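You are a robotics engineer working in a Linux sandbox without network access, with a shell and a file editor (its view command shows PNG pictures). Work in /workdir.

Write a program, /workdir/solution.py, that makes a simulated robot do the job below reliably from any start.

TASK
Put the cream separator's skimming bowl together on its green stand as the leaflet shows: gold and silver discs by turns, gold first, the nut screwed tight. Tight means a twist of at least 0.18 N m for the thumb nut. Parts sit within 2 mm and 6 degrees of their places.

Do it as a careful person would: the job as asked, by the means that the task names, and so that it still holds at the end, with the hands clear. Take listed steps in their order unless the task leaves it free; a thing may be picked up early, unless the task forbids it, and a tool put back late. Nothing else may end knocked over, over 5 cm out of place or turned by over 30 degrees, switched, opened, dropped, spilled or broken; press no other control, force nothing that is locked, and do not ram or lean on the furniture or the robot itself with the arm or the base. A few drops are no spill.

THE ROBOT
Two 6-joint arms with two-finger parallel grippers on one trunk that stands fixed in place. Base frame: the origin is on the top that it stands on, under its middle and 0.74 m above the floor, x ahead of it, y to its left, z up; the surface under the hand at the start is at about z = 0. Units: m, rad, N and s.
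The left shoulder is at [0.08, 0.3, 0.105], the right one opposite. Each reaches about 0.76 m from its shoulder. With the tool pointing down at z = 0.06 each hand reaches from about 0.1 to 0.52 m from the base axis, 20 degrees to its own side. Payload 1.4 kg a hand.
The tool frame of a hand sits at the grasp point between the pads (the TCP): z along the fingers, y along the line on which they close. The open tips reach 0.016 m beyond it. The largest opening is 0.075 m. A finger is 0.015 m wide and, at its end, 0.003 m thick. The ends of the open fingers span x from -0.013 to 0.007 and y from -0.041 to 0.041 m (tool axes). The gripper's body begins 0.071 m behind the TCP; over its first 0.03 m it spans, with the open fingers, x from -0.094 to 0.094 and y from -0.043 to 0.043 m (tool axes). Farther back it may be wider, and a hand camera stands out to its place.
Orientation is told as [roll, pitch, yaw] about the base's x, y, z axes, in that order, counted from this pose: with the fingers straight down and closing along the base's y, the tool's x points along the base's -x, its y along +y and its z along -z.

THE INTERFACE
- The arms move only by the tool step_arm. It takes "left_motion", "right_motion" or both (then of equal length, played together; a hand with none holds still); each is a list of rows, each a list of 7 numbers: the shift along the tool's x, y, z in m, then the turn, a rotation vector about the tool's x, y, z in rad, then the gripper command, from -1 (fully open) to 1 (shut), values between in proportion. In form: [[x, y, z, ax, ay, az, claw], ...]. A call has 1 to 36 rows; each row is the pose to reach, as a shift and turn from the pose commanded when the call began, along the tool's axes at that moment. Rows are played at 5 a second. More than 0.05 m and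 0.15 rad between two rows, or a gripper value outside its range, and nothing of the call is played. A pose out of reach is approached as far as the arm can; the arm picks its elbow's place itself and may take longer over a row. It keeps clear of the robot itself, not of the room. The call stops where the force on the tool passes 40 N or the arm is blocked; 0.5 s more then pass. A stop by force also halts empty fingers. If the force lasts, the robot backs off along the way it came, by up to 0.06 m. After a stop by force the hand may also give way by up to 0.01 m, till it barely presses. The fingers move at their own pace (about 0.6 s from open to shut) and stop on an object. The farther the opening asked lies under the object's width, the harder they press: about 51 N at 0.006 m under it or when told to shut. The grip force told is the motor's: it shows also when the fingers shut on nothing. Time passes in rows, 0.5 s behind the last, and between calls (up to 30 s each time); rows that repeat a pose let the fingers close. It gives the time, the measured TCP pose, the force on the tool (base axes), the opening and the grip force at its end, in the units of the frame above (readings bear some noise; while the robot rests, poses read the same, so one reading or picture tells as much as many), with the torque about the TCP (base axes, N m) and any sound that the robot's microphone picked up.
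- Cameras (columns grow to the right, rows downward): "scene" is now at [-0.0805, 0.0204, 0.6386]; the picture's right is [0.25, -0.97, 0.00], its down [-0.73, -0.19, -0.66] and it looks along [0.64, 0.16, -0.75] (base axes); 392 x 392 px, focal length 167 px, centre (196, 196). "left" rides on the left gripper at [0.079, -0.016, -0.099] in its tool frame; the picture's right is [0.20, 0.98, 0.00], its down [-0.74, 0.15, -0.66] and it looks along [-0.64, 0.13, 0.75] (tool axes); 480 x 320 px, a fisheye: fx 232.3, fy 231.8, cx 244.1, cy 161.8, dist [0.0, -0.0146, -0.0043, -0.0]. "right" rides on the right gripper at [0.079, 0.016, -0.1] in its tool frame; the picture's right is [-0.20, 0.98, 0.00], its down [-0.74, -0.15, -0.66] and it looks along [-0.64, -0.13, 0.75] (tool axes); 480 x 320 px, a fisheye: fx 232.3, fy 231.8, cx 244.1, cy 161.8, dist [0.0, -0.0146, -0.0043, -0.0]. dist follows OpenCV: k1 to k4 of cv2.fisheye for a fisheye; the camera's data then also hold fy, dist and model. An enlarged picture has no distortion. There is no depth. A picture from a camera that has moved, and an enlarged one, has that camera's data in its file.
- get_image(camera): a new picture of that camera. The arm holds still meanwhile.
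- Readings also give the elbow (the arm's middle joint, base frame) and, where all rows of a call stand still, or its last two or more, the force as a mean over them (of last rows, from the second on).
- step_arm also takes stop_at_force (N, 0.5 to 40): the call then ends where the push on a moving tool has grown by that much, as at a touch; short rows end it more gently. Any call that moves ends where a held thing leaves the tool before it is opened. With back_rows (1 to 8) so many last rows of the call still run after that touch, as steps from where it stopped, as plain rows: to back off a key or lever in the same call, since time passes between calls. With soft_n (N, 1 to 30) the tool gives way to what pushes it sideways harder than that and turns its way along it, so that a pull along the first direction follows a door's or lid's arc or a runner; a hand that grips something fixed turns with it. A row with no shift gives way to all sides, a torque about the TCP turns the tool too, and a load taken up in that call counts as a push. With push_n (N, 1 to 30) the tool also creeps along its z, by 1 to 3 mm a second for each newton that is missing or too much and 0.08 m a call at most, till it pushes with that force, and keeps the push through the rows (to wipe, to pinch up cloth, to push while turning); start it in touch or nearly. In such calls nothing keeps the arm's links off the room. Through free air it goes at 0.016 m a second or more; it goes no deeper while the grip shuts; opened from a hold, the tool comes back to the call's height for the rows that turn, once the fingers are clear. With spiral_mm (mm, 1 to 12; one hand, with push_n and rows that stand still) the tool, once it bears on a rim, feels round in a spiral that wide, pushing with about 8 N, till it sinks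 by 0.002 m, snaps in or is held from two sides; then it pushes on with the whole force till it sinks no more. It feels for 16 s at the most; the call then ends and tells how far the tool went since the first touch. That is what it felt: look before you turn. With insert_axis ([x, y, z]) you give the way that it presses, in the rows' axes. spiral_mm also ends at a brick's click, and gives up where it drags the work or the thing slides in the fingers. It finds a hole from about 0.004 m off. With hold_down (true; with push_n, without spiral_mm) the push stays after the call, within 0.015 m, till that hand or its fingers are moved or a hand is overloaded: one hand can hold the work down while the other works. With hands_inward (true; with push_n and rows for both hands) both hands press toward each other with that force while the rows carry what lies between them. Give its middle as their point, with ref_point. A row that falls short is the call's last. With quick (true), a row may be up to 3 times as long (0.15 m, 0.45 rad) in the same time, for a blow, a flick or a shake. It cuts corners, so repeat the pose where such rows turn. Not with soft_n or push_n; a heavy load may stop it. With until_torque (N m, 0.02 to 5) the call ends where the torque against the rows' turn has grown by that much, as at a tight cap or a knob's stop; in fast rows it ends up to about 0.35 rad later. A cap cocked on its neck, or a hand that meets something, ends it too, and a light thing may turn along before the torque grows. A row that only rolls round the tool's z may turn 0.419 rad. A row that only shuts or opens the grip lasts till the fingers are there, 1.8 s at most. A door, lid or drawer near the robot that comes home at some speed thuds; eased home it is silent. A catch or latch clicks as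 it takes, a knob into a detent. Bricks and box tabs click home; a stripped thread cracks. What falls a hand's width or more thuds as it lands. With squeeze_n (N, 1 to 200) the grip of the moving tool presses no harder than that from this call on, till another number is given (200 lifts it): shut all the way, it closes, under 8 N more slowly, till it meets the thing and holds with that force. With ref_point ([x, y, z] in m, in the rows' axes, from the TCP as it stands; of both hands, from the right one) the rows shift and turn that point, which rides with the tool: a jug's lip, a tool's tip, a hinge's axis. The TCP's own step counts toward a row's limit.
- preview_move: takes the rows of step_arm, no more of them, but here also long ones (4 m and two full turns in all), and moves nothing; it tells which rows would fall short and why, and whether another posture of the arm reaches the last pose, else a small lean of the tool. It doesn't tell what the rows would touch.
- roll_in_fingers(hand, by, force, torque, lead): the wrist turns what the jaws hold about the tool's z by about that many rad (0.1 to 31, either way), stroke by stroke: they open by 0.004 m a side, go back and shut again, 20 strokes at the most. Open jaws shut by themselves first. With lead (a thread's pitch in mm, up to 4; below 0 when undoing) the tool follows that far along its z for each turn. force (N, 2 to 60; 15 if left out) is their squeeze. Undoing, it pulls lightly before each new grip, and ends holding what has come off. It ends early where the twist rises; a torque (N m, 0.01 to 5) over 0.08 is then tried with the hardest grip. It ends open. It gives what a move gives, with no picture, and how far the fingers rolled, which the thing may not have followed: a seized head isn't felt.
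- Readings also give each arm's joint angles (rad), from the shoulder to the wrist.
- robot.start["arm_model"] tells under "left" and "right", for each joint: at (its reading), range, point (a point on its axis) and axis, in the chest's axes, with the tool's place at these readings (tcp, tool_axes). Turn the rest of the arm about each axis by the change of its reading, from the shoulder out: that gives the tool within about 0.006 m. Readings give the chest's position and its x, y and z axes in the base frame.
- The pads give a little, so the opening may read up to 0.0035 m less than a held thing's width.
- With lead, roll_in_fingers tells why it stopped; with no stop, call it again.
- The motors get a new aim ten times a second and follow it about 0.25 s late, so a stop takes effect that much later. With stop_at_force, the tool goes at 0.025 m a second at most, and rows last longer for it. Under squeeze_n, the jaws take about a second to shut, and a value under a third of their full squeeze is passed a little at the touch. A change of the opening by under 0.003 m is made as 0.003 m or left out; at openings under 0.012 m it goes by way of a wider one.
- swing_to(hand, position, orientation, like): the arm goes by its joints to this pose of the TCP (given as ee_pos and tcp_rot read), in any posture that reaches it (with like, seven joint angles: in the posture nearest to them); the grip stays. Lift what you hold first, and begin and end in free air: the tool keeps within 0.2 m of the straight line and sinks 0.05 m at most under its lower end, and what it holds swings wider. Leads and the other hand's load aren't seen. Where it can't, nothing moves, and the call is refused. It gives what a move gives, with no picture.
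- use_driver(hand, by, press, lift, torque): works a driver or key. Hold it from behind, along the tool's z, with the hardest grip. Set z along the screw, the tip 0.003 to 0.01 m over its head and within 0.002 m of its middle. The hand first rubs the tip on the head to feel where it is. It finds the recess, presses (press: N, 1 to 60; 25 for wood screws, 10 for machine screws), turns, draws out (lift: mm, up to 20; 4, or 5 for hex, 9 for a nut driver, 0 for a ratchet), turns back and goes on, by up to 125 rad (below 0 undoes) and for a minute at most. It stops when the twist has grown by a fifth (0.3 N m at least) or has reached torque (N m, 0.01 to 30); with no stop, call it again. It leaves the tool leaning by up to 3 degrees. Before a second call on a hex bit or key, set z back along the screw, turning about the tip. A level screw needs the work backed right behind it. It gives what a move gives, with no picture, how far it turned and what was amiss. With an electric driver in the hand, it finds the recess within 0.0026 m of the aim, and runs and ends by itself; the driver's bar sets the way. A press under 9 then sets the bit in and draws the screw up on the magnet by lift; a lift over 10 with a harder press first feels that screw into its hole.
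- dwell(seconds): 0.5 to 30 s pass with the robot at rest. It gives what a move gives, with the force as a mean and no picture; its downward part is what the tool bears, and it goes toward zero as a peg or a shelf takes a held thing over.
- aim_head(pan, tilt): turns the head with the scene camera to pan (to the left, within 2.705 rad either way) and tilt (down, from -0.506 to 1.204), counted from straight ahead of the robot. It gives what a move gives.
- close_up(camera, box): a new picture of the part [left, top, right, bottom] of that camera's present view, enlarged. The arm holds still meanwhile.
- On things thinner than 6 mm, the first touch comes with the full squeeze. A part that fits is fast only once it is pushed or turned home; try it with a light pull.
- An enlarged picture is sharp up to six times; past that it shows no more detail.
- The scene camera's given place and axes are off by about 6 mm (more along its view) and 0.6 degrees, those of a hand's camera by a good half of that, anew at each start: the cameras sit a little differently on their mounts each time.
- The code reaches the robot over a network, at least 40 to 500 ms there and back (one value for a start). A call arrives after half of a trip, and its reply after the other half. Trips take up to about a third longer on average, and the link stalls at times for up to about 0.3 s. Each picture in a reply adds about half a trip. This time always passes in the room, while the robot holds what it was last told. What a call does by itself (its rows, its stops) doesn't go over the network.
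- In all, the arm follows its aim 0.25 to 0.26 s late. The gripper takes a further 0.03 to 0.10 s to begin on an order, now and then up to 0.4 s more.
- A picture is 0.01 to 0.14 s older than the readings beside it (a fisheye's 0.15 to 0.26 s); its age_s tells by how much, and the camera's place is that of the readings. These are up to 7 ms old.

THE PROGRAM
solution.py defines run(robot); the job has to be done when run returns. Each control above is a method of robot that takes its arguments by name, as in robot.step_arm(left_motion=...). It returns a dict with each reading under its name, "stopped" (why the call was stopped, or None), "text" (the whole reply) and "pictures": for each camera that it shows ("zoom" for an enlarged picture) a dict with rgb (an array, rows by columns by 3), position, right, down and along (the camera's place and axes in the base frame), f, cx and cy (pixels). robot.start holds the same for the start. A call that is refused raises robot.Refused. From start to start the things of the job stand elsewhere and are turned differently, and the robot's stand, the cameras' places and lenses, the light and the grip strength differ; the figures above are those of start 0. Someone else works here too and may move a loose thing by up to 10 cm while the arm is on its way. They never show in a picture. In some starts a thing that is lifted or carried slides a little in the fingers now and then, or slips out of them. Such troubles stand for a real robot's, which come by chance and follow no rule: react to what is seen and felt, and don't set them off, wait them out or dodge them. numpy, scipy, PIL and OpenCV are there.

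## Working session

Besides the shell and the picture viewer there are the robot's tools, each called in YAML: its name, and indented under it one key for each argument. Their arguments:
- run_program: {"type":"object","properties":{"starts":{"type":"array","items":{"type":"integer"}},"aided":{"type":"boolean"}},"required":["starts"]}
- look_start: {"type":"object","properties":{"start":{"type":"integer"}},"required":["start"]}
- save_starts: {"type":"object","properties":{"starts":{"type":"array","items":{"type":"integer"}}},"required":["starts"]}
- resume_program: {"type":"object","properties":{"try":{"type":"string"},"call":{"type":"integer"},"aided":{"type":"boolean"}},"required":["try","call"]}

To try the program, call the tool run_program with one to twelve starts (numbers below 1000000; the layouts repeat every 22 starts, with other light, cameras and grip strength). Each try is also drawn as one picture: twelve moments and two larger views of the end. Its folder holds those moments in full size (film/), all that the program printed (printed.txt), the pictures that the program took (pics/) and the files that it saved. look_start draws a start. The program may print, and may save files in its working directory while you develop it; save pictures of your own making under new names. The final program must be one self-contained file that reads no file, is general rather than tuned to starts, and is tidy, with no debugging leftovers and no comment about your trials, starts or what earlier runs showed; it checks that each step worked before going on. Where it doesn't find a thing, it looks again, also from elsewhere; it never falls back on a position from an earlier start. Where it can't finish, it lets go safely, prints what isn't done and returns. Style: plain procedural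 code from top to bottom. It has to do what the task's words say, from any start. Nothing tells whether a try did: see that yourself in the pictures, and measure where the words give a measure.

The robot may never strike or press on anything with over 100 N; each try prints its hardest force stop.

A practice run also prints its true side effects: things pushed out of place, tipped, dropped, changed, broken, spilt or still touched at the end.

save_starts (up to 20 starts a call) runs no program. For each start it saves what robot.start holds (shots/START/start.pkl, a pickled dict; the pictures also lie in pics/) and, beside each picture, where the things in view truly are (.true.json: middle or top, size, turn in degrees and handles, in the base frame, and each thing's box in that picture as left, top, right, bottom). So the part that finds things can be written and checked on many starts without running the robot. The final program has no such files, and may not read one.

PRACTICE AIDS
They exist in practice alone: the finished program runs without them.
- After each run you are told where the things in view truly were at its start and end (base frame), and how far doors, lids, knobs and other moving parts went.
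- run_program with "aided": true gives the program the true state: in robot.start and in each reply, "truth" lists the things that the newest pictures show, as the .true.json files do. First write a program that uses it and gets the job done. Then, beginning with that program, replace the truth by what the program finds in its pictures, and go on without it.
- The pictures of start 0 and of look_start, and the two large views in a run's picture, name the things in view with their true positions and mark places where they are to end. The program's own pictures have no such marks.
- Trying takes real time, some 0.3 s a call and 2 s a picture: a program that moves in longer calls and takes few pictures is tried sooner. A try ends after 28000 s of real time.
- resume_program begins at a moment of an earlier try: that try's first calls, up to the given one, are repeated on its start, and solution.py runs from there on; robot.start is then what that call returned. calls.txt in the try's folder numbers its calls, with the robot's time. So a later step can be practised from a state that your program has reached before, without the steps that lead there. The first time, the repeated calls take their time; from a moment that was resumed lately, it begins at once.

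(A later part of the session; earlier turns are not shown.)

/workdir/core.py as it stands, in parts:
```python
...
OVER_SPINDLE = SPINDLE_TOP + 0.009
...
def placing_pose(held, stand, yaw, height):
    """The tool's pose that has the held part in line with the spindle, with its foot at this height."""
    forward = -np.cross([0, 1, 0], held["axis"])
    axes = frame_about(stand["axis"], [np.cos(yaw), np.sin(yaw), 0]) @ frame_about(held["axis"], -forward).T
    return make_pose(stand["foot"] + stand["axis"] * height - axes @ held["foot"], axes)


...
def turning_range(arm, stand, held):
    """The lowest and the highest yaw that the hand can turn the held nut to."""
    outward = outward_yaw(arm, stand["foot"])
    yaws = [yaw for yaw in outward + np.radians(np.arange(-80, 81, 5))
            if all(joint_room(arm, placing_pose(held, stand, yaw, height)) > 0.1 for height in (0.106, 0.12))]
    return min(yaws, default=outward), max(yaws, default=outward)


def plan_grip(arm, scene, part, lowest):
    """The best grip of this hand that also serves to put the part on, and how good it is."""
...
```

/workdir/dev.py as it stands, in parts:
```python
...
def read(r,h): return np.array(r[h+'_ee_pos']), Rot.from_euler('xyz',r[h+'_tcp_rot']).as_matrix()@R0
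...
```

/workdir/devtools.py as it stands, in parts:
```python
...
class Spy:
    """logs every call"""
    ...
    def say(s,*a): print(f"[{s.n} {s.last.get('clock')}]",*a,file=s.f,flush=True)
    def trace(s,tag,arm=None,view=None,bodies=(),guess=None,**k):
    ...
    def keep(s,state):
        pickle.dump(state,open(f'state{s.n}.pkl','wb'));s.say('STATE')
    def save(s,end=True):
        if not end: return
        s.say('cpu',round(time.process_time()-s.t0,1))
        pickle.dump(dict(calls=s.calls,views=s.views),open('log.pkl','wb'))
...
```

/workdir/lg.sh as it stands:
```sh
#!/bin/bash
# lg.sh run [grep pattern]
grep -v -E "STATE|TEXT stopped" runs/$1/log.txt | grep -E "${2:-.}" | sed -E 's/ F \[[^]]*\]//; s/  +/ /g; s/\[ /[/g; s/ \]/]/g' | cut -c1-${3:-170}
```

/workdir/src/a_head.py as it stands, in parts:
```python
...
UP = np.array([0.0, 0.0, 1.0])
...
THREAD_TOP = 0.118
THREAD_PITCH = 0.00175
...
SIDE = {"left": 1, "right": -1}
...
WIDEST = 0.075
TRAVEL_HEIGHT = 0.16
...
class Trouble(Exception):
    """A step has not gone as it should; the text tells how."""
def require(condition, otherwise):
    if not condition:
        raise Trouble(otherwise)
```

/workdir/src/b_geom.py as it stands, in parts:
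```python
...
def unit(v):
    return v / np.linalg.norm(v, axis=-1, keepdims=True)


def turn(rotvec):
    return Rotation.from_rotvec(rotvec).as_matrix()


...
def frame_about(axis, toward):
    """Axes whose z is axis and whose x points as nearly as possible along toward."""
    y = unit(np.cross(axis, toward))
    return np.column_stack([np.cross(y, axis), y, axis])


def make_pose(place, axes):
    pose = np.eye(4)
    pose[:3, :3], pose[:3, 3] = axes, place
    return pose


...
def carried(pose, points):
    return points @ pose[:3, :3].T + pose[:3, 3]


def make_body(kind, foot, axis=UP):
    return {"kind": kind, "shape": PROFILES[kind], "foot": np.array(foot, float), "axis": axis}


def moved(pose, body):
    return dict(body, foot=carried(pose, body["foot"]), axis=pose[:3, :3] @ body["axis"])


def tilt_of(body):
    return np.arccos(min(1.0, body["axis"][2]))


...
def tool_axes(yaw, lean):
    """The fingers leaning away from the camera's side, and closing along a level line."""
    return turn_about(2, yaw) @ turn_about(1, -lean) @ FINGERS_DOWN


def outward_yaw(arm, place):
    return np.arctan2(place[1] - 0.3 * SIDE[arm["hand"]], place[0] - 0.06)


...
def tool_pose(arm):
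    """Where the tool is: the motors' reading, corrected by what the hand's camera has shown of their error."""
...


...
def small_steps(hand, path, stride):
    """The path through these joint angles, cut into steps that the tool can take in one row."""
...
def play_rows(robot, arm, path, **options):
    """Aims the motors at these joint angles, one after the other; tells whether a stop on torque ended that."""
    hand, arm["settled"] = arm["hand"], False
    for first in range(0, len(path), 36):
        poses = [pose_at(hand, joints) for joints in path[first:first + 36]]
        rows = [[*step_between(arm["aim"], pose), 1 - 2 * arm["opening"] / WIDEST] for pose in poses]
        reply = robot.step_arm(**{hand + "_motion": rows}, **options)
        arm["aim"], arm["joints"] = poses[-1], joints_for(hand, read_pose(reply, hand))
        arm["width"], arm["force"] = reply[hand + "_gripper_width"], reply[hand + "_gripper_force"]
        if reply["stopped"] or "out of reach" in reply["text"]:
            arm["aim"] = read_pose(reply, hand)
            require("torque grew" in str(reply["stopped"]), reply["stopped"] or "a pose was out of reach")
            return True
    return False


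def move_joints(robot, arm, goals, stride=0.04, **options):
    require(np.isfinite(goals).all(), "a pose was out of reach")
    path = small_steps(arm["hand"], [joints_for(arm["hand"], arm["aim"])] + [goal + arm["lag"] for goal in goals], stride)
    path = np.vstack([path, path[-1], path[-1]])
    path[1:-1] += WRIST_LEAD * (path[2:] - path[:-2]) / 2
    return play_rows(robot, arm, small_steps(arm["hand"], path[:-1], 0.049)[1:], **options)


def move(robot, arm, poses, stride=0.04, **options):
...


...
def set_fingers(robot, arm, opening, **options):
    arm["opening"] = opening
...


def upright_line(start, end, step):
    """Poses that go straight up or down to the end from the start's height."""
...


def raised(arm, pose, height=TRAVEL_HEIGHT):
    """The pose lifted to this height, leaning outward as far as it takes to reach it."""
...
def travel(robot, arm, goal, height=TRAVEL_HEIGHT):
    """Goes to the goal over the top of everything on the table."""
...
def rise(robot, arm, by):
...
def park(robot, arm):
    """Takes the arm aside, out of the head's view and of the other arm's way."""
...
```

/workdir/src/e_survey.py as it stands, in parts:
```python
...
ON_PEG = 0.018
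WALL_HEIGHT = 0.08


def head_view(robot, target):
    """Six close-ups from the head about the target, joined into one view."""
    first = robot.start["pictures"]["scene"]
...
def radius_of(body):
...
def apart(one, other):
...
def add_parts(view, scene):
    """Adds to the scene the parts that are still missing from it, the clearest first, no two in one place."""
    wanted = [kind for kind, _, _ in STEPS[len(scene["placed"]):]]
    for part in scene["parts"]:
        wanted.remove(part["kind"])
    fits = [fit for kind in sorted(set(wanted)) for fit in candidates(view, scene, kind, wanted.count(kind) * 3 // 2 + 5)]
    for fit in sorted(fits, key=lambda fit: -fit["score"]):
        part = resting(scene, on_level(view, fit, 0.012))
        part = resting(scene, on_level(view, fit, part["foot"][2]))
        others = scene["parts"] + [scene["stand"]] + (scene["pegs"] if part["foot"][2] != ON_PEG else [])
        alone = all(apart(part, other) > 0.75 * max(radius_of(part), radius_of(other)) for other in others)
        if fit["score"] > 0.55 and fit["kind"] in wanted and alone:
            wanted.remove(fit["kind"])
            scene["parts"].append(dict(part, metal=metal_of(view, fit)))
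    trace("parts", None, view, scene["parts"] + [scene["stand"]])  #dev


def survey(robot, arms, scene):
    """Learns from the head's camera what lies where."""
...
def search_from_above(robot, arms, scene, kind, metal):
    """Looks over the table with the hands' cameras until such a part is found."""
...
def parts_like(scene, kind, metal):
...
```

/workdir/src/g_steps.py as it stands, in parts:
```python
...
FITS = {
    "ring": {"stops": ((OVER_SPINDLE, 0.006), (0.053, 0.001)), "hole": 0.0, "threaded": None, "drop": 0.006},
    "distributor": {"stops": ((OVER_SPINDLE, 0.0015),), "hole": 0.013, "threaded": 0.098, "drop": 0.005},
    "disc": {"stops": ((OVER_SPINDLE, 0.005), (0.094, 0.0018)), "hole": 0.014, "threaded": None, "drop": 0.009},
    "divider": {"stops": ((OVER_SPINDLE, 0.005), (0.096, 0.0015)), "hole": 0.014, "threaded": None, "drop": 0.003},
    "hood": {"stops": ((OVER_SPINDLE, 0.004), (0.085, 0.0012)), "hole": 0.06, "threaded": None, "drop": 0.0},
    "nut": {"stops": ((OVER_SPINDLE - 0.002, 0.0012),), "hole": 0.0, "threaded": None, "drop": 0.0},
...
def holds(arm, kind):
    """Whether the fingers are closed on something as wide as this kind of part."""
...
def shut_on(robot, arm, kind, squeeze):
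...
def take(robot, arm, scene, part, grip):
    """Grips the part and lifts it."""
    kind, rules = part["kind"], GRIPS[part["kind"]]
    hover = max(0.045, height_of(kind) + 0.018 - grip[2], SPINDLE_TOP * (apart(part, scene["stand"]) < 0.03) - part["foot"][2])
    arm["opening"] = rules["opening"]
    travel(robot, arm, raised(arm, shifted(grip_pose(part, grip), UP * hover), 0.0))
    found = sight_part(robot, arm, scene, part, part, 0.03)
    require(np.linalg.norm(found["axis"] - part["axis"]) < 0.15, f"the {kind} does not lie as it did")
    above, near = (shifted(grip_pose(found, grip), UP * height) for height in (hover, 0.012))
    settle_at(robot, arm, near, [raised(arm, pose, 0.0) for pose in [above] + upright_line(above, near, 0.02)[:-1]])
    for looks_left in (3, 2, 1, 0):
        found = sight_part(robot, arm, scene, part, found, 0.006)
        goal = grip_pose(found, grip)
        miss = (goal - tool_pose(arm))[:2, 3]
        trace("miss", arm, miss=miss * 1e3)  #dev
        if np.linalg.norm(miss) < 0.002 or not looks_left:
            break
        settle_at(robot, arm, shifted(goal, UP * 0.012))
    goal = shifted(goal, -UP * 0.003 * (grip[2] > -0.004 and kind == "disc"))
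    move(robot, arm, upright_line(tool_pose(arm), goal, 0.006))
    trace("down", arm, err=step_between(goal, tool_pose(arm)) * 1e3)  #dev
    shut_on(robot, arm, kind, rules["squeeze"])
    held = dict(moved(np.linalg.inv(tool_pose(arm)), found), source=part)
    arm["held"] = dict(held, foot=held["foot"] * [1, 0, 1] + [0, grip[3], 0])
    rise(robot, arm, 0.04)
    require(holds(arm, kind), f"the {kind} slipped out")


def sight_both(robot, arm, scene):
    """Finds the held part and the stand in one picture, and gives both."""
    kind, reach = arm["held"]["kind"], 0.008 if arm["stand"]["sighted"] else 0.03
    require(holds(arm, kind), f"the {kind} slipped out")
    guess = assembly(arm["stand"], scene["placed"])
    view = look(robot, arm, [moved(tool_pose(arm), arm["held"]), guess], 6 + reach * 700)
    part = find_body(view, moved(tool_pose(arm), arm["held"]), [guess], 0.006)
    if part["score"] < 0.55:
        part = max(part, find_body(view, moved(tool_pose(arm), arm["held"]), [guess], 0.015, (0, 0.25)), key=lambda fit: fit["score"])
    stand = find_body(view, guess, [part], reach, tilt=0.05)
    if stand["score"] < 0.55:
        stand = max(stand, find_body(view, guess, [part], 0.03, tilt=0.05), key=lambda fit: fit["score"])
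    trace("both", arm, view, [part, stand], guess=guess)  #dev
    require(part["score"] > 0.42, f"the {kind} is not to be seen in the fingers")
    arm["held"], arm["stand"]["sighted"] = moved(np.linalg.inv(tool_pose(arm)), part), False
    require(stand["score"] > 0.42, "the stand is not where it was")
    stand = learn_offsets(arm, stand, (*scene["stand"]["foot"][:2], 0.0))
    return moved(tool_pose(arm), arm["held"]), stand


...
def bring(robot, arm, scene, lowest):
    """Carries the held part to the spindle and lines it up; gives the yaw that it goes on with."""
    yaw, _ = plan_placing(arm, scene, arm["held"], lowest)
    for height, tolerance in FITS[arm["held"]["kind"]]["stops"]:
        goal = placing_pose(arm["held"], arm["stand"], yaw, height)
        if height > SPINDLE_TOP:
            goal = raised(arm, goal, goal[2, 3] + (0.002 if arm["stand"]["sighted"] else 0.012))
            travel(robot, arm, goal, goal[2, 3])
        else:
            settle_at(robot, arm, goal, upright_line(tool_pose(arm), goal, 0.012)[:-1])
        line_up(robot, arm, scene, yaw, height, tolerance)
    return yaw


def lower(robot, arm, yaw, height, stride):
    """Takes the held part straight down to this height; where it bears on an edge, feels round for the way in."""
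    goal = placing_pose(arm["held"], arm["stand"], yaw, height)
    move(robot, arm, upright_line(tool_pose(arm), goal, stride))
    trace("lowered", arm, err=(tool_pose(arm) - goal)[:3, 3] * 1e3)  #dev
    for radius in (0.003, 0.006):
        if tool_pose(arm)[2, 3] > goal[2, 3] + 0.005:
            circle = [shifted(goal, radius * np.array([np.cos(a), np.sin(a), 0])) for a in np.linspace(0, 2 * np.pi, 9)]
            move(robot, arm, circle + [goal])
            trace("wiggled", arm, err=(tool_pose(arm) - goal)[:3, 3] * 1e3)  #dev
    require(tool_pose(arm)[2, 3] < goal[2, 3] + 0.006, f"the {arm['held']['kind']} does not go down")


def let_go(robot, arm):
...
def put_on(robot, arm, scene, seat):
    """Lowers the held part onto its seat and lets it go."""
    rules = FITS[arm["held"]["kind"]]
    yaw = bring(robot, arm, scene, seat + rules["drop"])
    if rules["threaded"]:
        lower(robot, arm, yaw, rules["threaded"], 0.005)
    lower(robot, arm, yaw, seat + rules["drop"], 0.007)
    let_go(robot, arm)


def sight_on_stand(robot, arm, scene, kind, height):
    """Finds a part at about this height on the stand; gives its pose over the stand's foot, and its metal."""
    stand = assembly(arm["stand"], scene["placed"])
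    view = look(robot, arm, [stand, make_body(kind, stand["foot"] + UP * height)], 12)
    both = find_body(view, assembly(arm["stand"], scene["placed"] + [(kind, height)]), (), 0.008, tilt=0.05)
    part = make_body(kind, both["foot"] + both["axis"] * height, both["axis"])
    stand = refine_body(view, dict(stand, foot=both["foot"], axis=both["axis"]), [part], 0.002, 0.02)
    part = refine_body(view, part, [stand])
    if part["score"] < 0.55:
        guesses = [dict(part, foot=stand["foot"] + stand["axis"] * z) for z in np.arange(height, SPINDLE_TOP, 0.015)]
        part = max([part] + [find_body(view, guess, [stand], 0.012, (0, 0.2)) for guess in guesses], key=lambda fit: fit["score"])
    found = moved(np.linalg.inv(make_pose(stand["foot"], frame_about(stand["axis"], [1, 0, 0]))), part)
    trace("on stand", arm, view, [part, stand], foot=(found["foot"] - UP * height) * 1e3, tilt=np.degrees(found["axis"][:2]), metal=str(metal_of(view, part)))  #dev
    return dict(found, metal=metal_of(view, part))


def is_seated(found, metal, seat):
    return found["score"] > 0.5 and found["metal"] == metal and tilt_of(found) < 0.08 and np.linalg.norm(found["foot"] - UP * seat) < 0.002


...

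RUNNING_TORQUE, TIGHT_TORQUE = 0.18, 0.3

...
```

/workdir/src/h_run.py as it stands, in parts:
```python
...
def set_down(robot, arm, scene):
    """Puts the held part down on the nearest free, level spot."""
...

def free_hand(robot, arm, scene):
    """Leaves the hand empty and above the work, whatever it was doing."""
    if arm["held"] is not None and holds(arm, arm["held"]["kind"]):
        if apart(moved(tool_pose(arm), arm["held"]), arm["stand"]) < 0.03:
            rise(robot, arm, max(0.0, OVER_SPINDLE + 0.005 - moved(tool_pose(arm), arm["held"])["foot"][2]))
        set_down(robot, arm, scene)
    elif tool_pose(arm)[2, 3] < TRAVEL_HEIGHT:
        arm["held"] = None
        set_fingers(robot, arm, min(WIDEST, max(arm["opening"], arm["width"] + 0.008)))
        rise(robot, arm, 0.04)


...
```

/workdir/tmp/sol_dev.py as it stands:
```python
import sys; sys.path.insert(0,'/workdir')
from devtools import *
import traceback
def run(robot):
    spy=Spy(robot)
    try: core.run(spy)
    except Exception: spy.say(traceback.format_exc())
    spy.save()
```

```bash
cd /workdir && python - <<'E'
def sub(p,a,b,cnt=1):
    s=open(p).read();assert a in s,(p,a);open(p,'w').write(s.replace(a,b))
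def cut(p,a,b,new):
    s=open(p).read();i=s.index(a);j=s.index(b,i) if b else len(s);open(p,'w').write(s[:i]+new+s[j:])
sub('src/a_head.py','0.00365','0.00345')
sub('src/b_geom.py','''    return play_rows(robot, arm, small_steps(arm["hand"], path[:-1], 0.049)[1:], **options)''','''    return play_rows(robot, arm, small_steps(arm["hand"], path[:-1], 0.147 if "quick" in options else 0.049)[1:], **options)''')
sub('src/b_geom.py','''        if reply["stopped"] or "out of reach" in reply["text"]:
''','''        arm["torque"] = reply[hand + "_wrist_torque"][2]
        if reply["stopped"] or "out of reach" in reply["text"]:
''')
sub('src/e_survey.py','''        alone = all(apart(part, other) > 0.75 * max(radius_of(part), radius_of(other)) for other in others)
        if fit["score"] > 0.55 and''','''        alone = all(apart(part, other) > 0.65 * (radius_of(part) + radius_of(other)) for other in others)
        if fit["score"] > LEAST_SCORE[fit["kind"]] and''')
sub('src/e_survey.py','''WALL_HEIGHT = 0.08
''','''WALL_HEIGHT = 0.08

# How well a profile has to fit to be taken for a part; the small and the plain ones fit other things too.
LEAST_SCORE = {"ring": 0.63, "distributor": 0.55, "disc": 0.56, "divider": 0.68, "hood": 0.6, "nut": 0.7}
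''')
g='src/g_steps.py'
sub(g,'''"hole": 0.06, "threaded": None, "drop": 0.0}''','''"hole": 0.06, "threaded": None, "drop": -0.002}''')
sub(g,'''goal[2, 3] + 0.006, f"the {arm''','''goal[2, 3] + 0.012, f"the {arm''')
sub(g,'''    """Grips the part and lifts it."""''','''    """Comes down on the part and grips it."""''')
sub(g,'''    rise(robot, arm, 0.04)
    require(holds(arm, kind), f"the {kind} slipped out")


def sight_both''','''

def sight_both''')
sub(g,'''    """Carries the held part to the spindle and lines it up; gives the yaw that it goes on with."""
''','''    """Lifts the held part, carries it to the spindle and lines it up; gives the yaw that it goes on with."""
    rise(robot, arm, 0.04)
    require(holds(arm, arm["held"]["kind"]), f"the {arm['held']['kind']} slipped out")
''')
sub(g,'''    found = moved(np.linalg.inv(make_pose(stand["foot"], frame_about(stand["axis"], [1, 0, 0]))), part)
''','''    to_stand = np.linalg.inv(make_pose(stand["foot"], frame_about(stand["axis"], [1, 0, 0])))
    found = moved(to_stand, part)
    if kind == "nut":
        # The distance of so small a part is uncertain; the spindle that it is on tells it.
        ray = unit(found["foot"] + UP * 0.007 - carried(to_stand, view["eye"]))
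        found["foot"] = found["foot"] - ray * np.clip(found["foot"][:2] @ ray[:2] / (ray[:2] @ ray[:2]), -0.005, 0.005)
''')
sub(g,'''np.linalg.norm(found["foot"] - UP * seat) < 0.002''','''np.linalg.norm(found["foot"] - UP * seat) < 0.0023''')
cut(g,'RUNNING_TORQUE, TIGHT',None,'''# A light grip, which slips before it does harm; the rise in torque that ends a stroke; and the reading that the nut
# is tightened to, which holds the 0.18 N m asked for, the wrist's friction and a good margin.
LIGHT_GRIP = 0.0265
RUNNING_TORQUE = 0.2
TIGHT_READING = 0.5


def yaw_of(arm):
    pose = tool_pose(arm)
    return np.arctan2(-pose[0, 1], pose[1, 1])


def swing(robot, arm, start, end, height, wait=0, **options):
    """After waiting some rows for the fingers, swings the hand about the spindle; tells whether the torque ended that."""
    yaws = [start] * wait + list(np.linspace(start, end, int(abs(end - start) / 0.26) + 2)[1:])
    return move(robot, arm, [placing_pose(arm["held"], arm["stand"], yaw, height) for yaw in yaws], 0.1, quick=True, **options)


def start_nut(robot, arm, scene, seat):
    """Sets the held nut on the spindle's tip and gives it a first turn."""
    yaw = bring(robot, arm, scene, seat)
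    move(robot, arm, upright_line(tool_pose(arm), placing_pose(arm["held"], arm["stand"], yaw, THREAD_TOP - 0.005), 0.005))
    require(is_seated(sight_on_stand(robot, arm, scene, "nut", THREAD_TOP), None, THREAD_TOP), "the nut does not sit on the thread")
    swing(robot, arm, yaw, turning_range(arm, arm["stand"], arm["held"])[0], THREAD_TOP - 0.004, until_torque=RUNNING_TORQUE)


def run_down(robot, arm, scene, height, seat):
    """Turns the nut down the thread stroke by stroke, looking how far it has come, and tightens it on its seat."""
    (low, high), stops = turning_range(arm, arm["stand"], arm["held"]), 0
    for stroke in range(int(16 * np.pi / max(high - low, 0.5)) + 6):
        arm["opening"] = 0.05
        swing(robot, arm, yaw_of(arm), high, height, 1, squeeze_n=200)
        arm["opening"] = LIGHT_GRIP
        stopped = swing(robot, arm, high, low, height - 0.001, 2, until_torque=RUNNING_TORQUE)
        require(holds(arm, "nut"), "the nut is not between the fingers")
        height = max(seat, height - THREAD_PITCH * (high - yaw_of(arm)) / (2 * np.pi))
        trace("stroke", arm, height=height * 1e3, yaw=np.degrees(yaw_of(arm)), nut=robot.nut())  #dev
        if stopped or stroke % 5 == 2 or height == seat:
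            nut = sight_on_stand(robot, arm, scene, "nut", height)
            height = nut["foot"][2] if nut["score"] > 0.5 else height
        if height < seat + (0.0012 if stopped else 0.0001) and tighten(robot, arm, (low + high) / 2, seat):
            return
        stops = stops + 1 if stopped and yaw_of(arm) > high - 0.6 else 0
        require(stops < 4, "the nut jams on the thread")
    raise Trouble("the nut does not run down")


def tighten(robot, arm, middle, seat):
    """Turns the nut on in small steps with the hardest grip; tells whether it has stood the full torque."""
    yaw, arm["opening"] = middle + 0.35, 0.05
    swing(robot, arm, yaw_of(arm), yaw, seat, 1)
    shut_on(robot, arm, "nut", 200)
    torque, firm = 0.0, 0
    while firm < 2 and yaw > middle - 0.45:
        yaw -= np.clip((TIGHT_READING - torque) / 6 + 0.01, 0.01, 0.08)
        move(robot, arm, [placing_pose(arm["held"], arm["stand"], yaw, seat)])
        torque = arm["torque"]
        firm += torque > TIGHT_READING
        trace("tighten", arm, aim=np.degrees(yaw), yaw=np.degrees(yaw_of(arm)), nut=robot.nut())  #dev
    return firm > 0
''')
h='src/h_run.py'
cut(h,'def free_hand','def run','''def over_stand(arm):
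    """The height of the held part if it is on the spindle or over it, else None."""
    part = moved(tool_pose(arm), arm["held"])
    return part["foot"][2] if apart(part, arm["stand"]) < 0.03 else None


def free_hand(robot, arm, scene):
    """Leaves the hand empty and above the work, whatever it was doing. A nut that is on its thread stays there."""
    if arm["held"] is not None and holds(arm, arm["held"]["kind"]):
        height = over_stand(arm)
        if height is None or arm["held"]["kind"] != "nut" or height > THREAD_TOP - 0.001:
            rise(robot, arm, 0.02 if height is None else max(0.0, OVER_SPINDLE + 0.005 - height))
            set_down(robot, arm, scene)
            return
    arm["held"] = None
    set_fingers(robot, arm, min(WIDEST, max(arm["opening"], arm["width"] + 0.012)))
    rise(robot, arm, 0.04 * (tool_pose(arm)[2, 3] < TRAVEL_HEIGHT))


def inspect(robot, arm, scene, kind, seat):
    """Looks at the stand afresh, from a little to one side."""
    yaw = outward_yaw(arm, arm["stand"]["foot"]) + 0.3 * SIDE[arm["hand"]]
    arm["opening"] = WIDEST
    travel(robot, arm, raised(arm, make_pose(arm["stand"]["foot"] + UP * OVER_SPINDLE, tool_axes(yaw, 0.3)), 0.0))
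    return sight_on_stand(robot, arm, scene, kind, seat)


def find_parts(robot, arms, scene, kind, metal):
    """The parts of this sort; where none is known, looks with the head and then with the hands."""
    if not parts_like(scene, kind, metal):
        survey(robot, arms, scene)
    if not parts_like(scene, kind, metal):
        search_from_above(robot, arms, scene, kind, metal)
    require(parts_like(scene, kind, metal), f"no {metal + ' ' if metal else ''}{kind} is to be found")
    return parts_like(scene, kind, metal)


def choose(arms, scene, parts, seat):
    """The part that is best to take, with the hand and the grip for it; a hand that is at work already is preferred."""
    kind = parts[0]["kind"]
    plans = [(*plan_grip(arm, scene, part, seat + FITS[kind]["drop"]), arm, part) for part in parts for arm in arms]
    grip, merit, arm, part = max(plans, key=lambda plan: plan[1] + 0.2 * (tool_pose(plan[2])[0, 3] > 0.3))
    trace("PART", arm, kind=f"{kind} {part['metal']}", foot=part["foot"] * 1e3, tilt=np.degrees(tilt_of(part)), grip=np.r_[np.degrees(grip[:2]), np.array(grip[2:]) * 1e3] if grip else 0, merit=merit)  #dev
    require(grip, f"the {kind} is out of reach")
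    return arm, part, grip


def fit_part(robot, arm, scene, part, grip, seat):
    """Takes the part and puts it on; screws the nut tight."""
    take(robot, arm, scene, part, grip)
    if part["kind"] != "nut":
        put_on(robot, arm, scene, seat)
    elif apart(part, scene["stand"]) < 0.01:
        run_down(robot, arm, scene, part["foot"][2], seat)
    else:
        start_nut(robot, arm, scene, seat)
        run_down(robot, arm, scene, THREAD_TOP, seat)
    let_go(robot, arm)


def do_step(robot, arms, scene, kind, metal, seat):
    """Gets one part onto its seat; after a mishap, looks where it has got to and tries anew."""
    astray = []
    for _ in range(7):
        arm, part, grip = choose(arms, scene, astray or find_parts(robot, arms, scene, kind, metal), seat)
        keep((scene, arms))  #dev
        park(robot, arms[arm is arms[0]])
        try:
            fit_part(robot, arm, scene, part, grip, seat)
            found, finished = sight_on_stand(robot, arm, scene, kind, seat), True
        except (Trouble, robot.Refused) as trouble:
            print(f"Trying again: {trouble}")
            trace("TROUBLE", arm, text=str(trouble))  #dev
            near_stand = astray or arm["held"] is not None and apart(moved(tool_pose(arm), arm["held"]), arm["stand"]) < 0.08
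            free_hand(robot, arm, scene)
            found, finished = {"score": 0.0} if near_stand else None, False
        if found and not is_seated(found, metal, seat):
            found = inspect(robot, arm, scene, kind, seat)
        if found and is_seated(found, metal, seat) and (finished or kind != "nut"):
            scene["parts"] = [other for other in scene["parts"] if other is not part]
            return
        scene["failures"].append((arm["hand"], part, grip[0]))
        on_stand = found and found["score"] > 0.55 and found["metal"] == metal and found["foot"][2] > seat - 0.002
        astray = [dict(found, foot=found["foot"] + scene["stand"]["foot"])] if on_stand else []
        scene["parts"] = [other for other in scene["parts"] if astray and other is not part]
    raise Trouble(f"the {kind} does not go on")


''')
sub(g,'''    lower(robot, arm, yaw, seat + rules["drop"], 0.007)
    let_go(robot, arm)
''','''    lower(robot, arm, yaw, seat + rules["drop"], 0.007)
''')
sub(g,'''    """Lowers the held part onto its seat and lets it go."""''','''    """Takes the held part down the spindle, to its seat or a little over it."""''')
E
python build.py; cat > solution.py <<'E'
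import sys; sys.path.insert(0,'/workdir')
from devtools import *
import traceback
def test(robot):
    S,arms=pickle.load(open('/workdir/runs/013_start2/state148.pkl','rb'));arm=arms['right'];arm['stand']['sighted']=True
    arm['held']=moved(np.linalg.inv(tool_pose(arm)),make_body('nut',arm['stand']['foot']+UP*.108))
    low,high=turning_range(arm,arm['stand'],arm['held']);robot.say(np.degrees([low,high]))
    for k in range(4):
        arm['opening']=.05;swing(robot,arm,yaw_of(arm),low,.108+k*.0005,1,squeeze_n=200)
        arm['opening']=0 if k==0 else LIGHT_GRIP;swing(robot,arm,low,high,.1085+k*.0005,3);robot.trace('undo',arm,nut=robot.nut())
    run_down(robot,arm,S,.110,.108);let_go(robot,arm);sight_on_stand(robot,arm,S,'nut',.108);robot.say(robot.nut())
def run(robot):
    spy=Spy(robot)
    try: test(spy)
    except Exception: spy.say(traceback.format_exc())
    spy.save()
E
```

```text
(no output)
```

resume_program:
  try: "013_start2"
  call: 148
  aided: true

```text
start 2: the program ran to its end; ended at 394 s after 31 calls; force stops 0; side effects: none; picture: runs/018_start2/film.png
truly, at the start (base frame, m): bowl stand middle [0.403, 0.051, 0.061], turned 101.0 degrees; rubber ring middle [0.287, -0.214, 0.02], turned -90.0 degrees; distributor middle [0.382, -0.214, 0.037], turned -90.0 degrees; studded disc middle [0.249, 0.324, 0.016], turned 110.0 degrees; plain disc middle [0.376, 0.217, 0.026], turned -50.0 degrees; studded disc middle [0.466, 0.217, 0.026], turned -10.0 degrees; plain disc middle [0.286, 0.216, 0.026], turned 30.0 degrees; studded disc middle [0.224, -0.17, 0.013], turned -117.0 degrees; plain disc middle [0.465, 0.307, 0.026], turned 110.0 degrees; studded disc middle [0.375, 0.307, 0.026], turned 150.0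 degrees; plain disc middle [0.377, -0.124, 0.026], turned -170.0 degrees; dividing disc middle [0.474, -0.077, 0.022], turned -159.0 degrees; bowl hood middle [0.48, -0.293, 0.042], turned 33.0 degrees; thumb nut middle [0.312, -0.273, 0.015], turned 91.0 degrees; disc board middle [0.375, 0.262, 0.019], turned -90.0 degrees; hood board middle [0.377, -0.21, 0.019], turned -90.0 degrees
truly, at the end (base frame, m): bowl stand middle [0.403, 0.051, 0.061], turned 101.0 degrees; rubber ring middle [0.403, 0.051, 0.038], turned -60.0 degrees; distributor middle [0.382, -0.214, 0.037], turned -90.0 degrees; studded disc middle [0.249, 0.324, 0.016], turned 110.0 degrees; plain disc middle [0.376, 0.217, 0.026], turned -50.0 degrees; studded disc middle [0.466, 0.217, 0.026], turned -10.0 degrees; plain disc middle [0.286, 0.216, 0.026], turned 30.0 degrees; studded disc middle [0.224, -0.17, 0.013], turned -117.0 degrees; plain disc middle [0.465, 0.307, 0.026], turned 110.0 degrees; studded disc middle [0.375, 0.307, 0.026], turned 150.0 degrees; plain disc middle [0.377, -0.124, 0.026], turned -170.0 degrees; dividing disc middle [0.474, -0.077, 0.022], turned -159.0 degrees; bowl hood middle [0.403, 0.05, 0.074], turned 76.0 degrees; thumb nut middle [0.403, 0.051, 0.115], turned 128.0 degrees; bowl leaflet middle [0.618, 0.04, 0.133], turned -90.0 degrees; green t-shirt middle [0.442, 0.518, 0.038], its own corners (two of the hem, then the upper outer ends) [[0.372, 0.519, 0.006], [0.429, 0.518, 0.005], [0.469, 0.424, 0.005], [0.382, 0.6, 0.009]], the middle of its top edge [0.534, 0.512, 0.006], 21% lying open
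```

```bash
cd /workdir; ./lg.sh 018_start2 . 170
```

```text
[0 332.7] [-9.33135594 100.66864406]
[2 338.4] undo R w28.3 g58 lag [3.1 4. 4.2] nut ([0.108, 0.123], -118.0, 0.02, -0.09)
[4 344.3] undo R w28.7 g22 lag [3.5 1.6 -0.6] nut ([0.109, 0.123], -7.0, 0.04, -0.08)
[6 350.2] undo R w29.3 g22 lag [3.7 1.9 -0.4] nut ([0.11, 0.124], 102.0, 0.01, -0.05)
[8 356.3] undo R w28.6 g16 lag [3.1 3.7 2.4] nut ([0.11, 0.124], -151.0, -0.02, -0.08)
[10 360.4] stroke R w28.3 g17 lag [0.7 1.6 -2.2] height 109.5 yaw -7.7 nut ([0.11, 0.124], 99.0, 0.01, 0.07)
[12 367.1] stroke R w29.0 g22 lag [0.2 1.7 -3.] height 108.9 yaw -7.8 nut ([0.109, 0.123], -11.0, 0.0, 0.07)
[14 373.0] stroke R w28.5 g16 lag [-1.4 1.9 -2.] height 108.4 yaw -7.6 nut ([0.108, 0.122], -118.0, 0.03, 0.09)
[15 373.0] v0 on stand R nut 0.79 stand 0.76 foot [0.1 0.4 -0.1] tilt [0.1 0.4] metal None
[17 378.9] stroke R w28.6 g16 lag [-0.8 1.6 -2.7] height 108.0 yaw -7.1 nut ([0.108, 0.122], 133.0, 0.01, 0.25)
[18 378.9] v1 on stand R nut 0.76 stand 0.75 foot [0.1 0.4 -0.2] tilt [0.4 0.3] metal None
[20 382.8] shut R w28.2 g58 lag [0.7 -1.5 -2.]
[21 383.8] tighten R w28.1 g57 lag [1.1 -2.5 -2.6] aim 61.1 yaw 64.2 nut ([0.108, 0.122], 132.0, 0.0, 0.33)
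[22 384.9] tighten R w27.9 g57 lag [0.8 -2.6 -2.6] aim 58.9 yaw 62.6 nut ([0.108, 0.122], 131.0, -0.03, 0.36)
[23 385.9] tighten R w27.9 g57 lag [0.8 -2.8 -2.5] aim 57.0 yaw 60.5 nut ([0.108, 0.122], 130.0, 0.01, 0.4)
[24 387.0] tighten R w27.9 g56 lag [0.8 -3.1 -2.6] aim 55.5 yaw 59.1 nut ([0.108, 0.122], 130.0, 0.01, 0.45)
[25 388.0] tighten R w27.9 g57 lag [0.6 -3.2 -2.5] aim 54.5 yaw 58.4 nut ([0.108, 0.122], 129.0, 0.02, 0.49)
[26 389.1] tighten R w27.9 g57 lag [0.4 -3. -2.4] aim 53.8 yaw 57.5 nut ([0.108, 0.122], 129.0, 0.0, 0.43)
[27 390.2] tighten R w27.9 g57 lag [0.1 -2.7 -2.4] aim 52.5 yaw 57.0 nut ([0.108, 0.122], 129.0, 0.02, 0.52)
[28 391.2] tighten R w27.9 g57 lag [0.4 -3.3 -2.3] aim 52.0 yaw 56.1 nut ([0.108, 0.122], 128.0, -0.01, 0.55)
[31 393.8] v2 on stand R nut 0.82 stand 0.80 foot [-0.2 0.2 0.3] tilt [-0.1 -0.1] metal None
[31 393.8] ([0.108, 0.122], 128.0, 0.03, -0.06)
[31 393.8] cpu 0.8
```

```bash
cd /workdir
cat src/h_run.py; sed -n '/^def sight_part/,/^def sight_both/p' src/g_steps.py
```

```text
# ---------------------------------------------------------------- the job

def set_down(robot, arm, scene):
    """Puts the held part down on the nearest free, level spot."""
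    held, choices = arm["held"], []
    things = [thing for thing in scene["parts"] if thing is not held["source"]] + scene["pegs"] + [scene["stand"]]
    for x, y in itertools.product(np.arange(0.2, 0.5, 0.02), np.arange(-0.34, 0.35, 0.02)):
        spot = resting(scene, make_body(held["kind"], [x, y, 0]))
        free = min([abs(beyond(block, spot["foot"][:2])) for block in scene["blocks"]] + [room_at(scene, spot["foot"]) - 0.03]
                   + [apart(thing, spot) - radius_of(thing) - 0.01 for thing in things]) - radius_of(held)
        goal = placing_pose(held, spot, outward_yaw(arm, spot["foot"]), -0.001)
        room = min(joint_room(arm, goal), joint_room(arm, shifted(goal, UP * 0.05)))
        choices.append((min(free / 0.03, room / 0.2, 1) - np.linalg.norm((goal - tool_pose(arm))[:2, 3]), goal))
    goal = max(choices, key=lambda choice: choice[0])[1]
    travel(robot, arm, shifted(goal, UP * 0.04), OVER_SPINDLE + 0.04)
    move(robot, arm, upright_line(tool_pose(arm), goal, 0.006))
    let_go(robot, arm)


def over_stand(arm):
    """The height of the held part if it is on the spindle or over it, else None."""
    part = moved(tool_pose(arm), arm["held"])
    return part["foot"][2] if apart(part, arm["stand"]) < 0.03 else None


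def free_hand(robot, arm, scene):
    """Leaves the hand empty and above the work, whatever it was doing. A nut that is on its thread stays there."""
    if arm["held"] is not None and holds(arm, arm["held"]["kind"]):
        height = over_stand(arm)
        if height is None or arm["held"]["kind"] != "nut" or height > THREAD_TOP - 0.001:
            rise(robot, arm, 0.02 if height is None else max(0.0, OVER_SPINDLE + 0.005 - height))
            set_down(robot, arm, scene)
            return
    arm["held"] = None
    set_fingers(robot, arm, min(WIDEST, max(arm["opening"], arm["width"] + 0.012)))
    rise(robot, arm, 0.04 * (tool_pose(arm)[2, 3] < TRAVEL_HEIGHT))


def inspect(robot, arm, scene, kind, seat):
    """Looks at the stand afresh, from a little to one side."""
    yaw = outward_yaw(arm, arm["stand"]["foot"]) + 0.3 * SIDE[arm["hand"]]
    arm["opening"] = WIDEST
    travel(robot, arm, raised(arm, make_pose(arm["stand"]["foot"] + UP * OVER_SPINDLE, tool_axes(yaw, 0.3)), 0.0))
    return sight_on_stand(robot, arm, scene, kind, seat)


def find_parts(robot, arms, scene, kind, metal):
    """The parts of this sort; where none is known, looks with the head and then with the hands."""
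    if not parts_like(scene, kind, metal):
        survey(robot, arms, scene)
    if not parts_like(scene, kind, metal):
        search_from_above(robot, arms, scene, kind, metal)
    require(parts_like(scene, kind, metal), f"no {metal + ' ' if metal else ''}{kind} is to be found")
    return parts_like(scene, kind, metal)


def choose(arms, scene, parts, seat):
    """The part that is best to take, with the hand and the grip for it; a hand that is at work already is preferred."""
    kind = parts[0]["kind"]
    plans = [(*plan_grip(arm, scene, part, seat + FITS[kind]["drop"]), arm, part) for part in parts for arm in arms]
    grip, merit, arm, part = max(plans, key=lambda plan: plan[1] + 0.2 * (tool_pose(plan[2])[0, 3] > 0.3))
    trace("PART", arm, kind=f"{kind} {part['metal']}", foot=part["foot"] * 1e3, tilt=np.degrees(tilt_of(part)), grip=np.r_[np.degrees(grip[:2]), np.array(grip[2:]) * 1e3] if grip else 0, merit=merit)  #dev
    require(grip, f"the {kind} is out of reach")
    return arm, part, grip


def fit_part(robot, arm, scene, part, grip, seat):
    """Takes the part and puts it on; screws the nut tight."""
    take(robot, arm, scene, part, grip)
    if part["kind"] != "nut":
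        put_on(robot, arm, scene, seat)
    elif apart(part, scene["stand"]) < 0.01:
        run_down(robot, arm, scene, part["foot"][2], seat)
    else:
        start_nut(robot, arm, scene, seat)
        run_down(robot, arm, scene, THREAD_TOP, seat)
    let_go(robot, arm)


def do_step(robot, arms, scene, kind, metal, seat):
    """Gets one part onto its seat; after a mishap, looks where it has got to and tries anew."""
    astray = []
    for _ in range(7):
        arm, part, grip = choose(arms, scene, astray or find_parts(robot, arms, scene, kind, metal), seat)
        keep((scene, arms))  #dev
        park(robot, arms[arm is arms[0]])
        try:
            fit_part(robot, arm, scene, part, grip, seat)
            found, finished = sight_on_stand(robot, arm, scene, kind, seat), True
        except (Trouble, robot.Refused) as trouble:
            print(f"Trying again: {trouble}")
            trace("TROUBLE", arm, text=str(trouble))  #dev
            near_stand = astray or arm["held"] is not None and apart(moved(tool_pose(arm), arm["held"]), arm["stand"]) < 0.08
            free_hand(robot, arm, scene)
            found, finished = {"score": 0.0} if near_stand else None, False
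        if found and not is_seated(found, metal, seat):
            found = inspect(robot, arm, scene, kind, seat)
        if found and is_seated(found, metal, seat) and (finished or kind != "nut"):
            scene["parts"] = [other for other in scene["parts"] if other is not part]
            return
        scene["failures"].append((arm["hand"], part, grip[0]))
        on_stand = found and found["score"] > 0.55 and found["metal"] == metal and found["foot"][2] > seat - 0.002
        astray = [dict(found, foot=found["foot"] + scene["stand"]["foot"])] if on_stand else []
        scene["parts"] = [other for other in scene["parts"] if astray and other is not part]
    raise Trouble(f"the {kind} does not go on")


def run(robot):
    arms, scene = [make_arm(robot, hand) for hand in SIDE], {"placed": [], "parts": [], "failures": []}
    try:
        for arm in arms:
            calibrate_camera(robot, arm)
            park(robot, arm)
        for kind, metal, seat in STEPS:
            do_step(robot, arms, scene, kind, metal, seat)
            scene["placed"].append((kind, seat))
        print("The bowl is together and its nut is tight.")
    except (Trouble, robot.Refused) as trouble:
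        print(f"Stopped: {trouble}. Not on yet:", ", ".join(kind for kind, _, _ in STEPS[len(scene["placed"]):]))
    for arm in arms:
        park(robot, arm)
def sight_part(robot, arm, scene, part, guess, reach):
    """Finds the part with the hand's camera, and gives its pose."""
    view = look(robot, arm, [guess], 12 + reach * 1500)
    others = [dict(other, foot=other["foot"] + guess["foot"] - part["foot"]) for other in scene["parts"]
              if other is not part and apart(other, part) < 0.1]
    found = find_body(view, guess, others, reach, (0, 0.2) if reach > 0.012 else (0,))
    trace("sight", arm, view, [found], guess=guess)  #dev
    require(found["score"] > 0.5 and metal_of(view, found) == part["metal"], f"the {part['kind']} is not where it was")
    return learn_offsets(arm, found, (*part["foot"][:2], part["foot"][2] if tilt_of(part) == 0 else None))


def take(robot, arm, scene, part, grip):
    """Comes down on the part and grips it."""
    kind, rules = part["kind"], GRIPS[part["kind"]]
    hover = max(0.045, height_of(kind) + 0.018 - grip[2], SPINDLE_TOP * (apart(part, scene["stand"]) < 0.03) - part["foot"][2])
    arm["opening"] = rules["opening"]
    travel(robot, arm, raised(arm, shifted(grip_pose(part, grip), UP * hover), 0.0))
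    found = sight_part(robot, arm, scene, part, part, 0.03)
    require(np.linalg.norm(found["axis"] - part["axis"]) < 0.15, f"the {kind} does not lie as it did")
    above, near = (shifted(grip_pose(found, grip), UP * height) for height in (hover, 0.012))
    settle_at(robot, arm, near, [raised(arm, pose, 0.0) for pose in [above] + upright_line(above, near, 0.02)[:-1]])
    for looks_left in (3, 2, 1, 0):
        found = sight_part(robot, arm, scene, part, found, 0.006)
        goal = grip_pose(found, grip)
        miss = (goal - tool_pose(arm))[:2, 3]
        trace("miss", arm, miss=miss * 1e3)  #dev
        if np.linalg.norm(miss) < 0.002 or not looks_left:
            break
        settle_at(robot, arm, shifted(goal, UP * 0.012))
    goal = shifted(goal, -UP * 0.003 * (grip[2] > -0.004 and kind == "disc"))
    move(robot, arm, upright_line(tool_pose(arm), goal, 0.006))
    trace("down", arm, err=step_between(goal, tool_pose(arm)) * 1e3)  #dev
    shut_on(robot, arm, kind, rules["squeeze"])
    held = dict(moved(np.linalg.inv(tool_pose(arm)), found), source=part)
    arm["held"] = dict(held, foot=held["foot"] * [1, 0, 1] + [0, grip[3], 0])


def sight_both(robot, arm, scene):
```

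```bash
cd /workdir; wc -l src/*.py; cat build.py; cat tmp/sol_dev.py
```

```text
   75 src/a_head.py
  217 src/b_geom.py
  161 src/c_vis.py
  119 src/d_look.py
  201 src/e_survey.py
  132 src/f_plan.py
  253 src/g_steps.py
  123 src/h_run.py
 1281 total
import glob,sys
src=''.join(open(f).read() for f in sorted(glob.glob('/workdir/src/[a-z]_*.py')))
open('/workdir/core.py','w').write(src)
open('/workdir/final.py','w').write(''.join(l for l in src.splitlines(True) if not l.rstrip().endswith('#dev')))
import sys; sys.path.insert(0,'/workdir')
from devtools import *
import traceback
def run(robot):
    spy=Spy(robot)
    try: core.run(spy)
    except Exception: spy.say(traceback.format_exc())
    spy.save()
```

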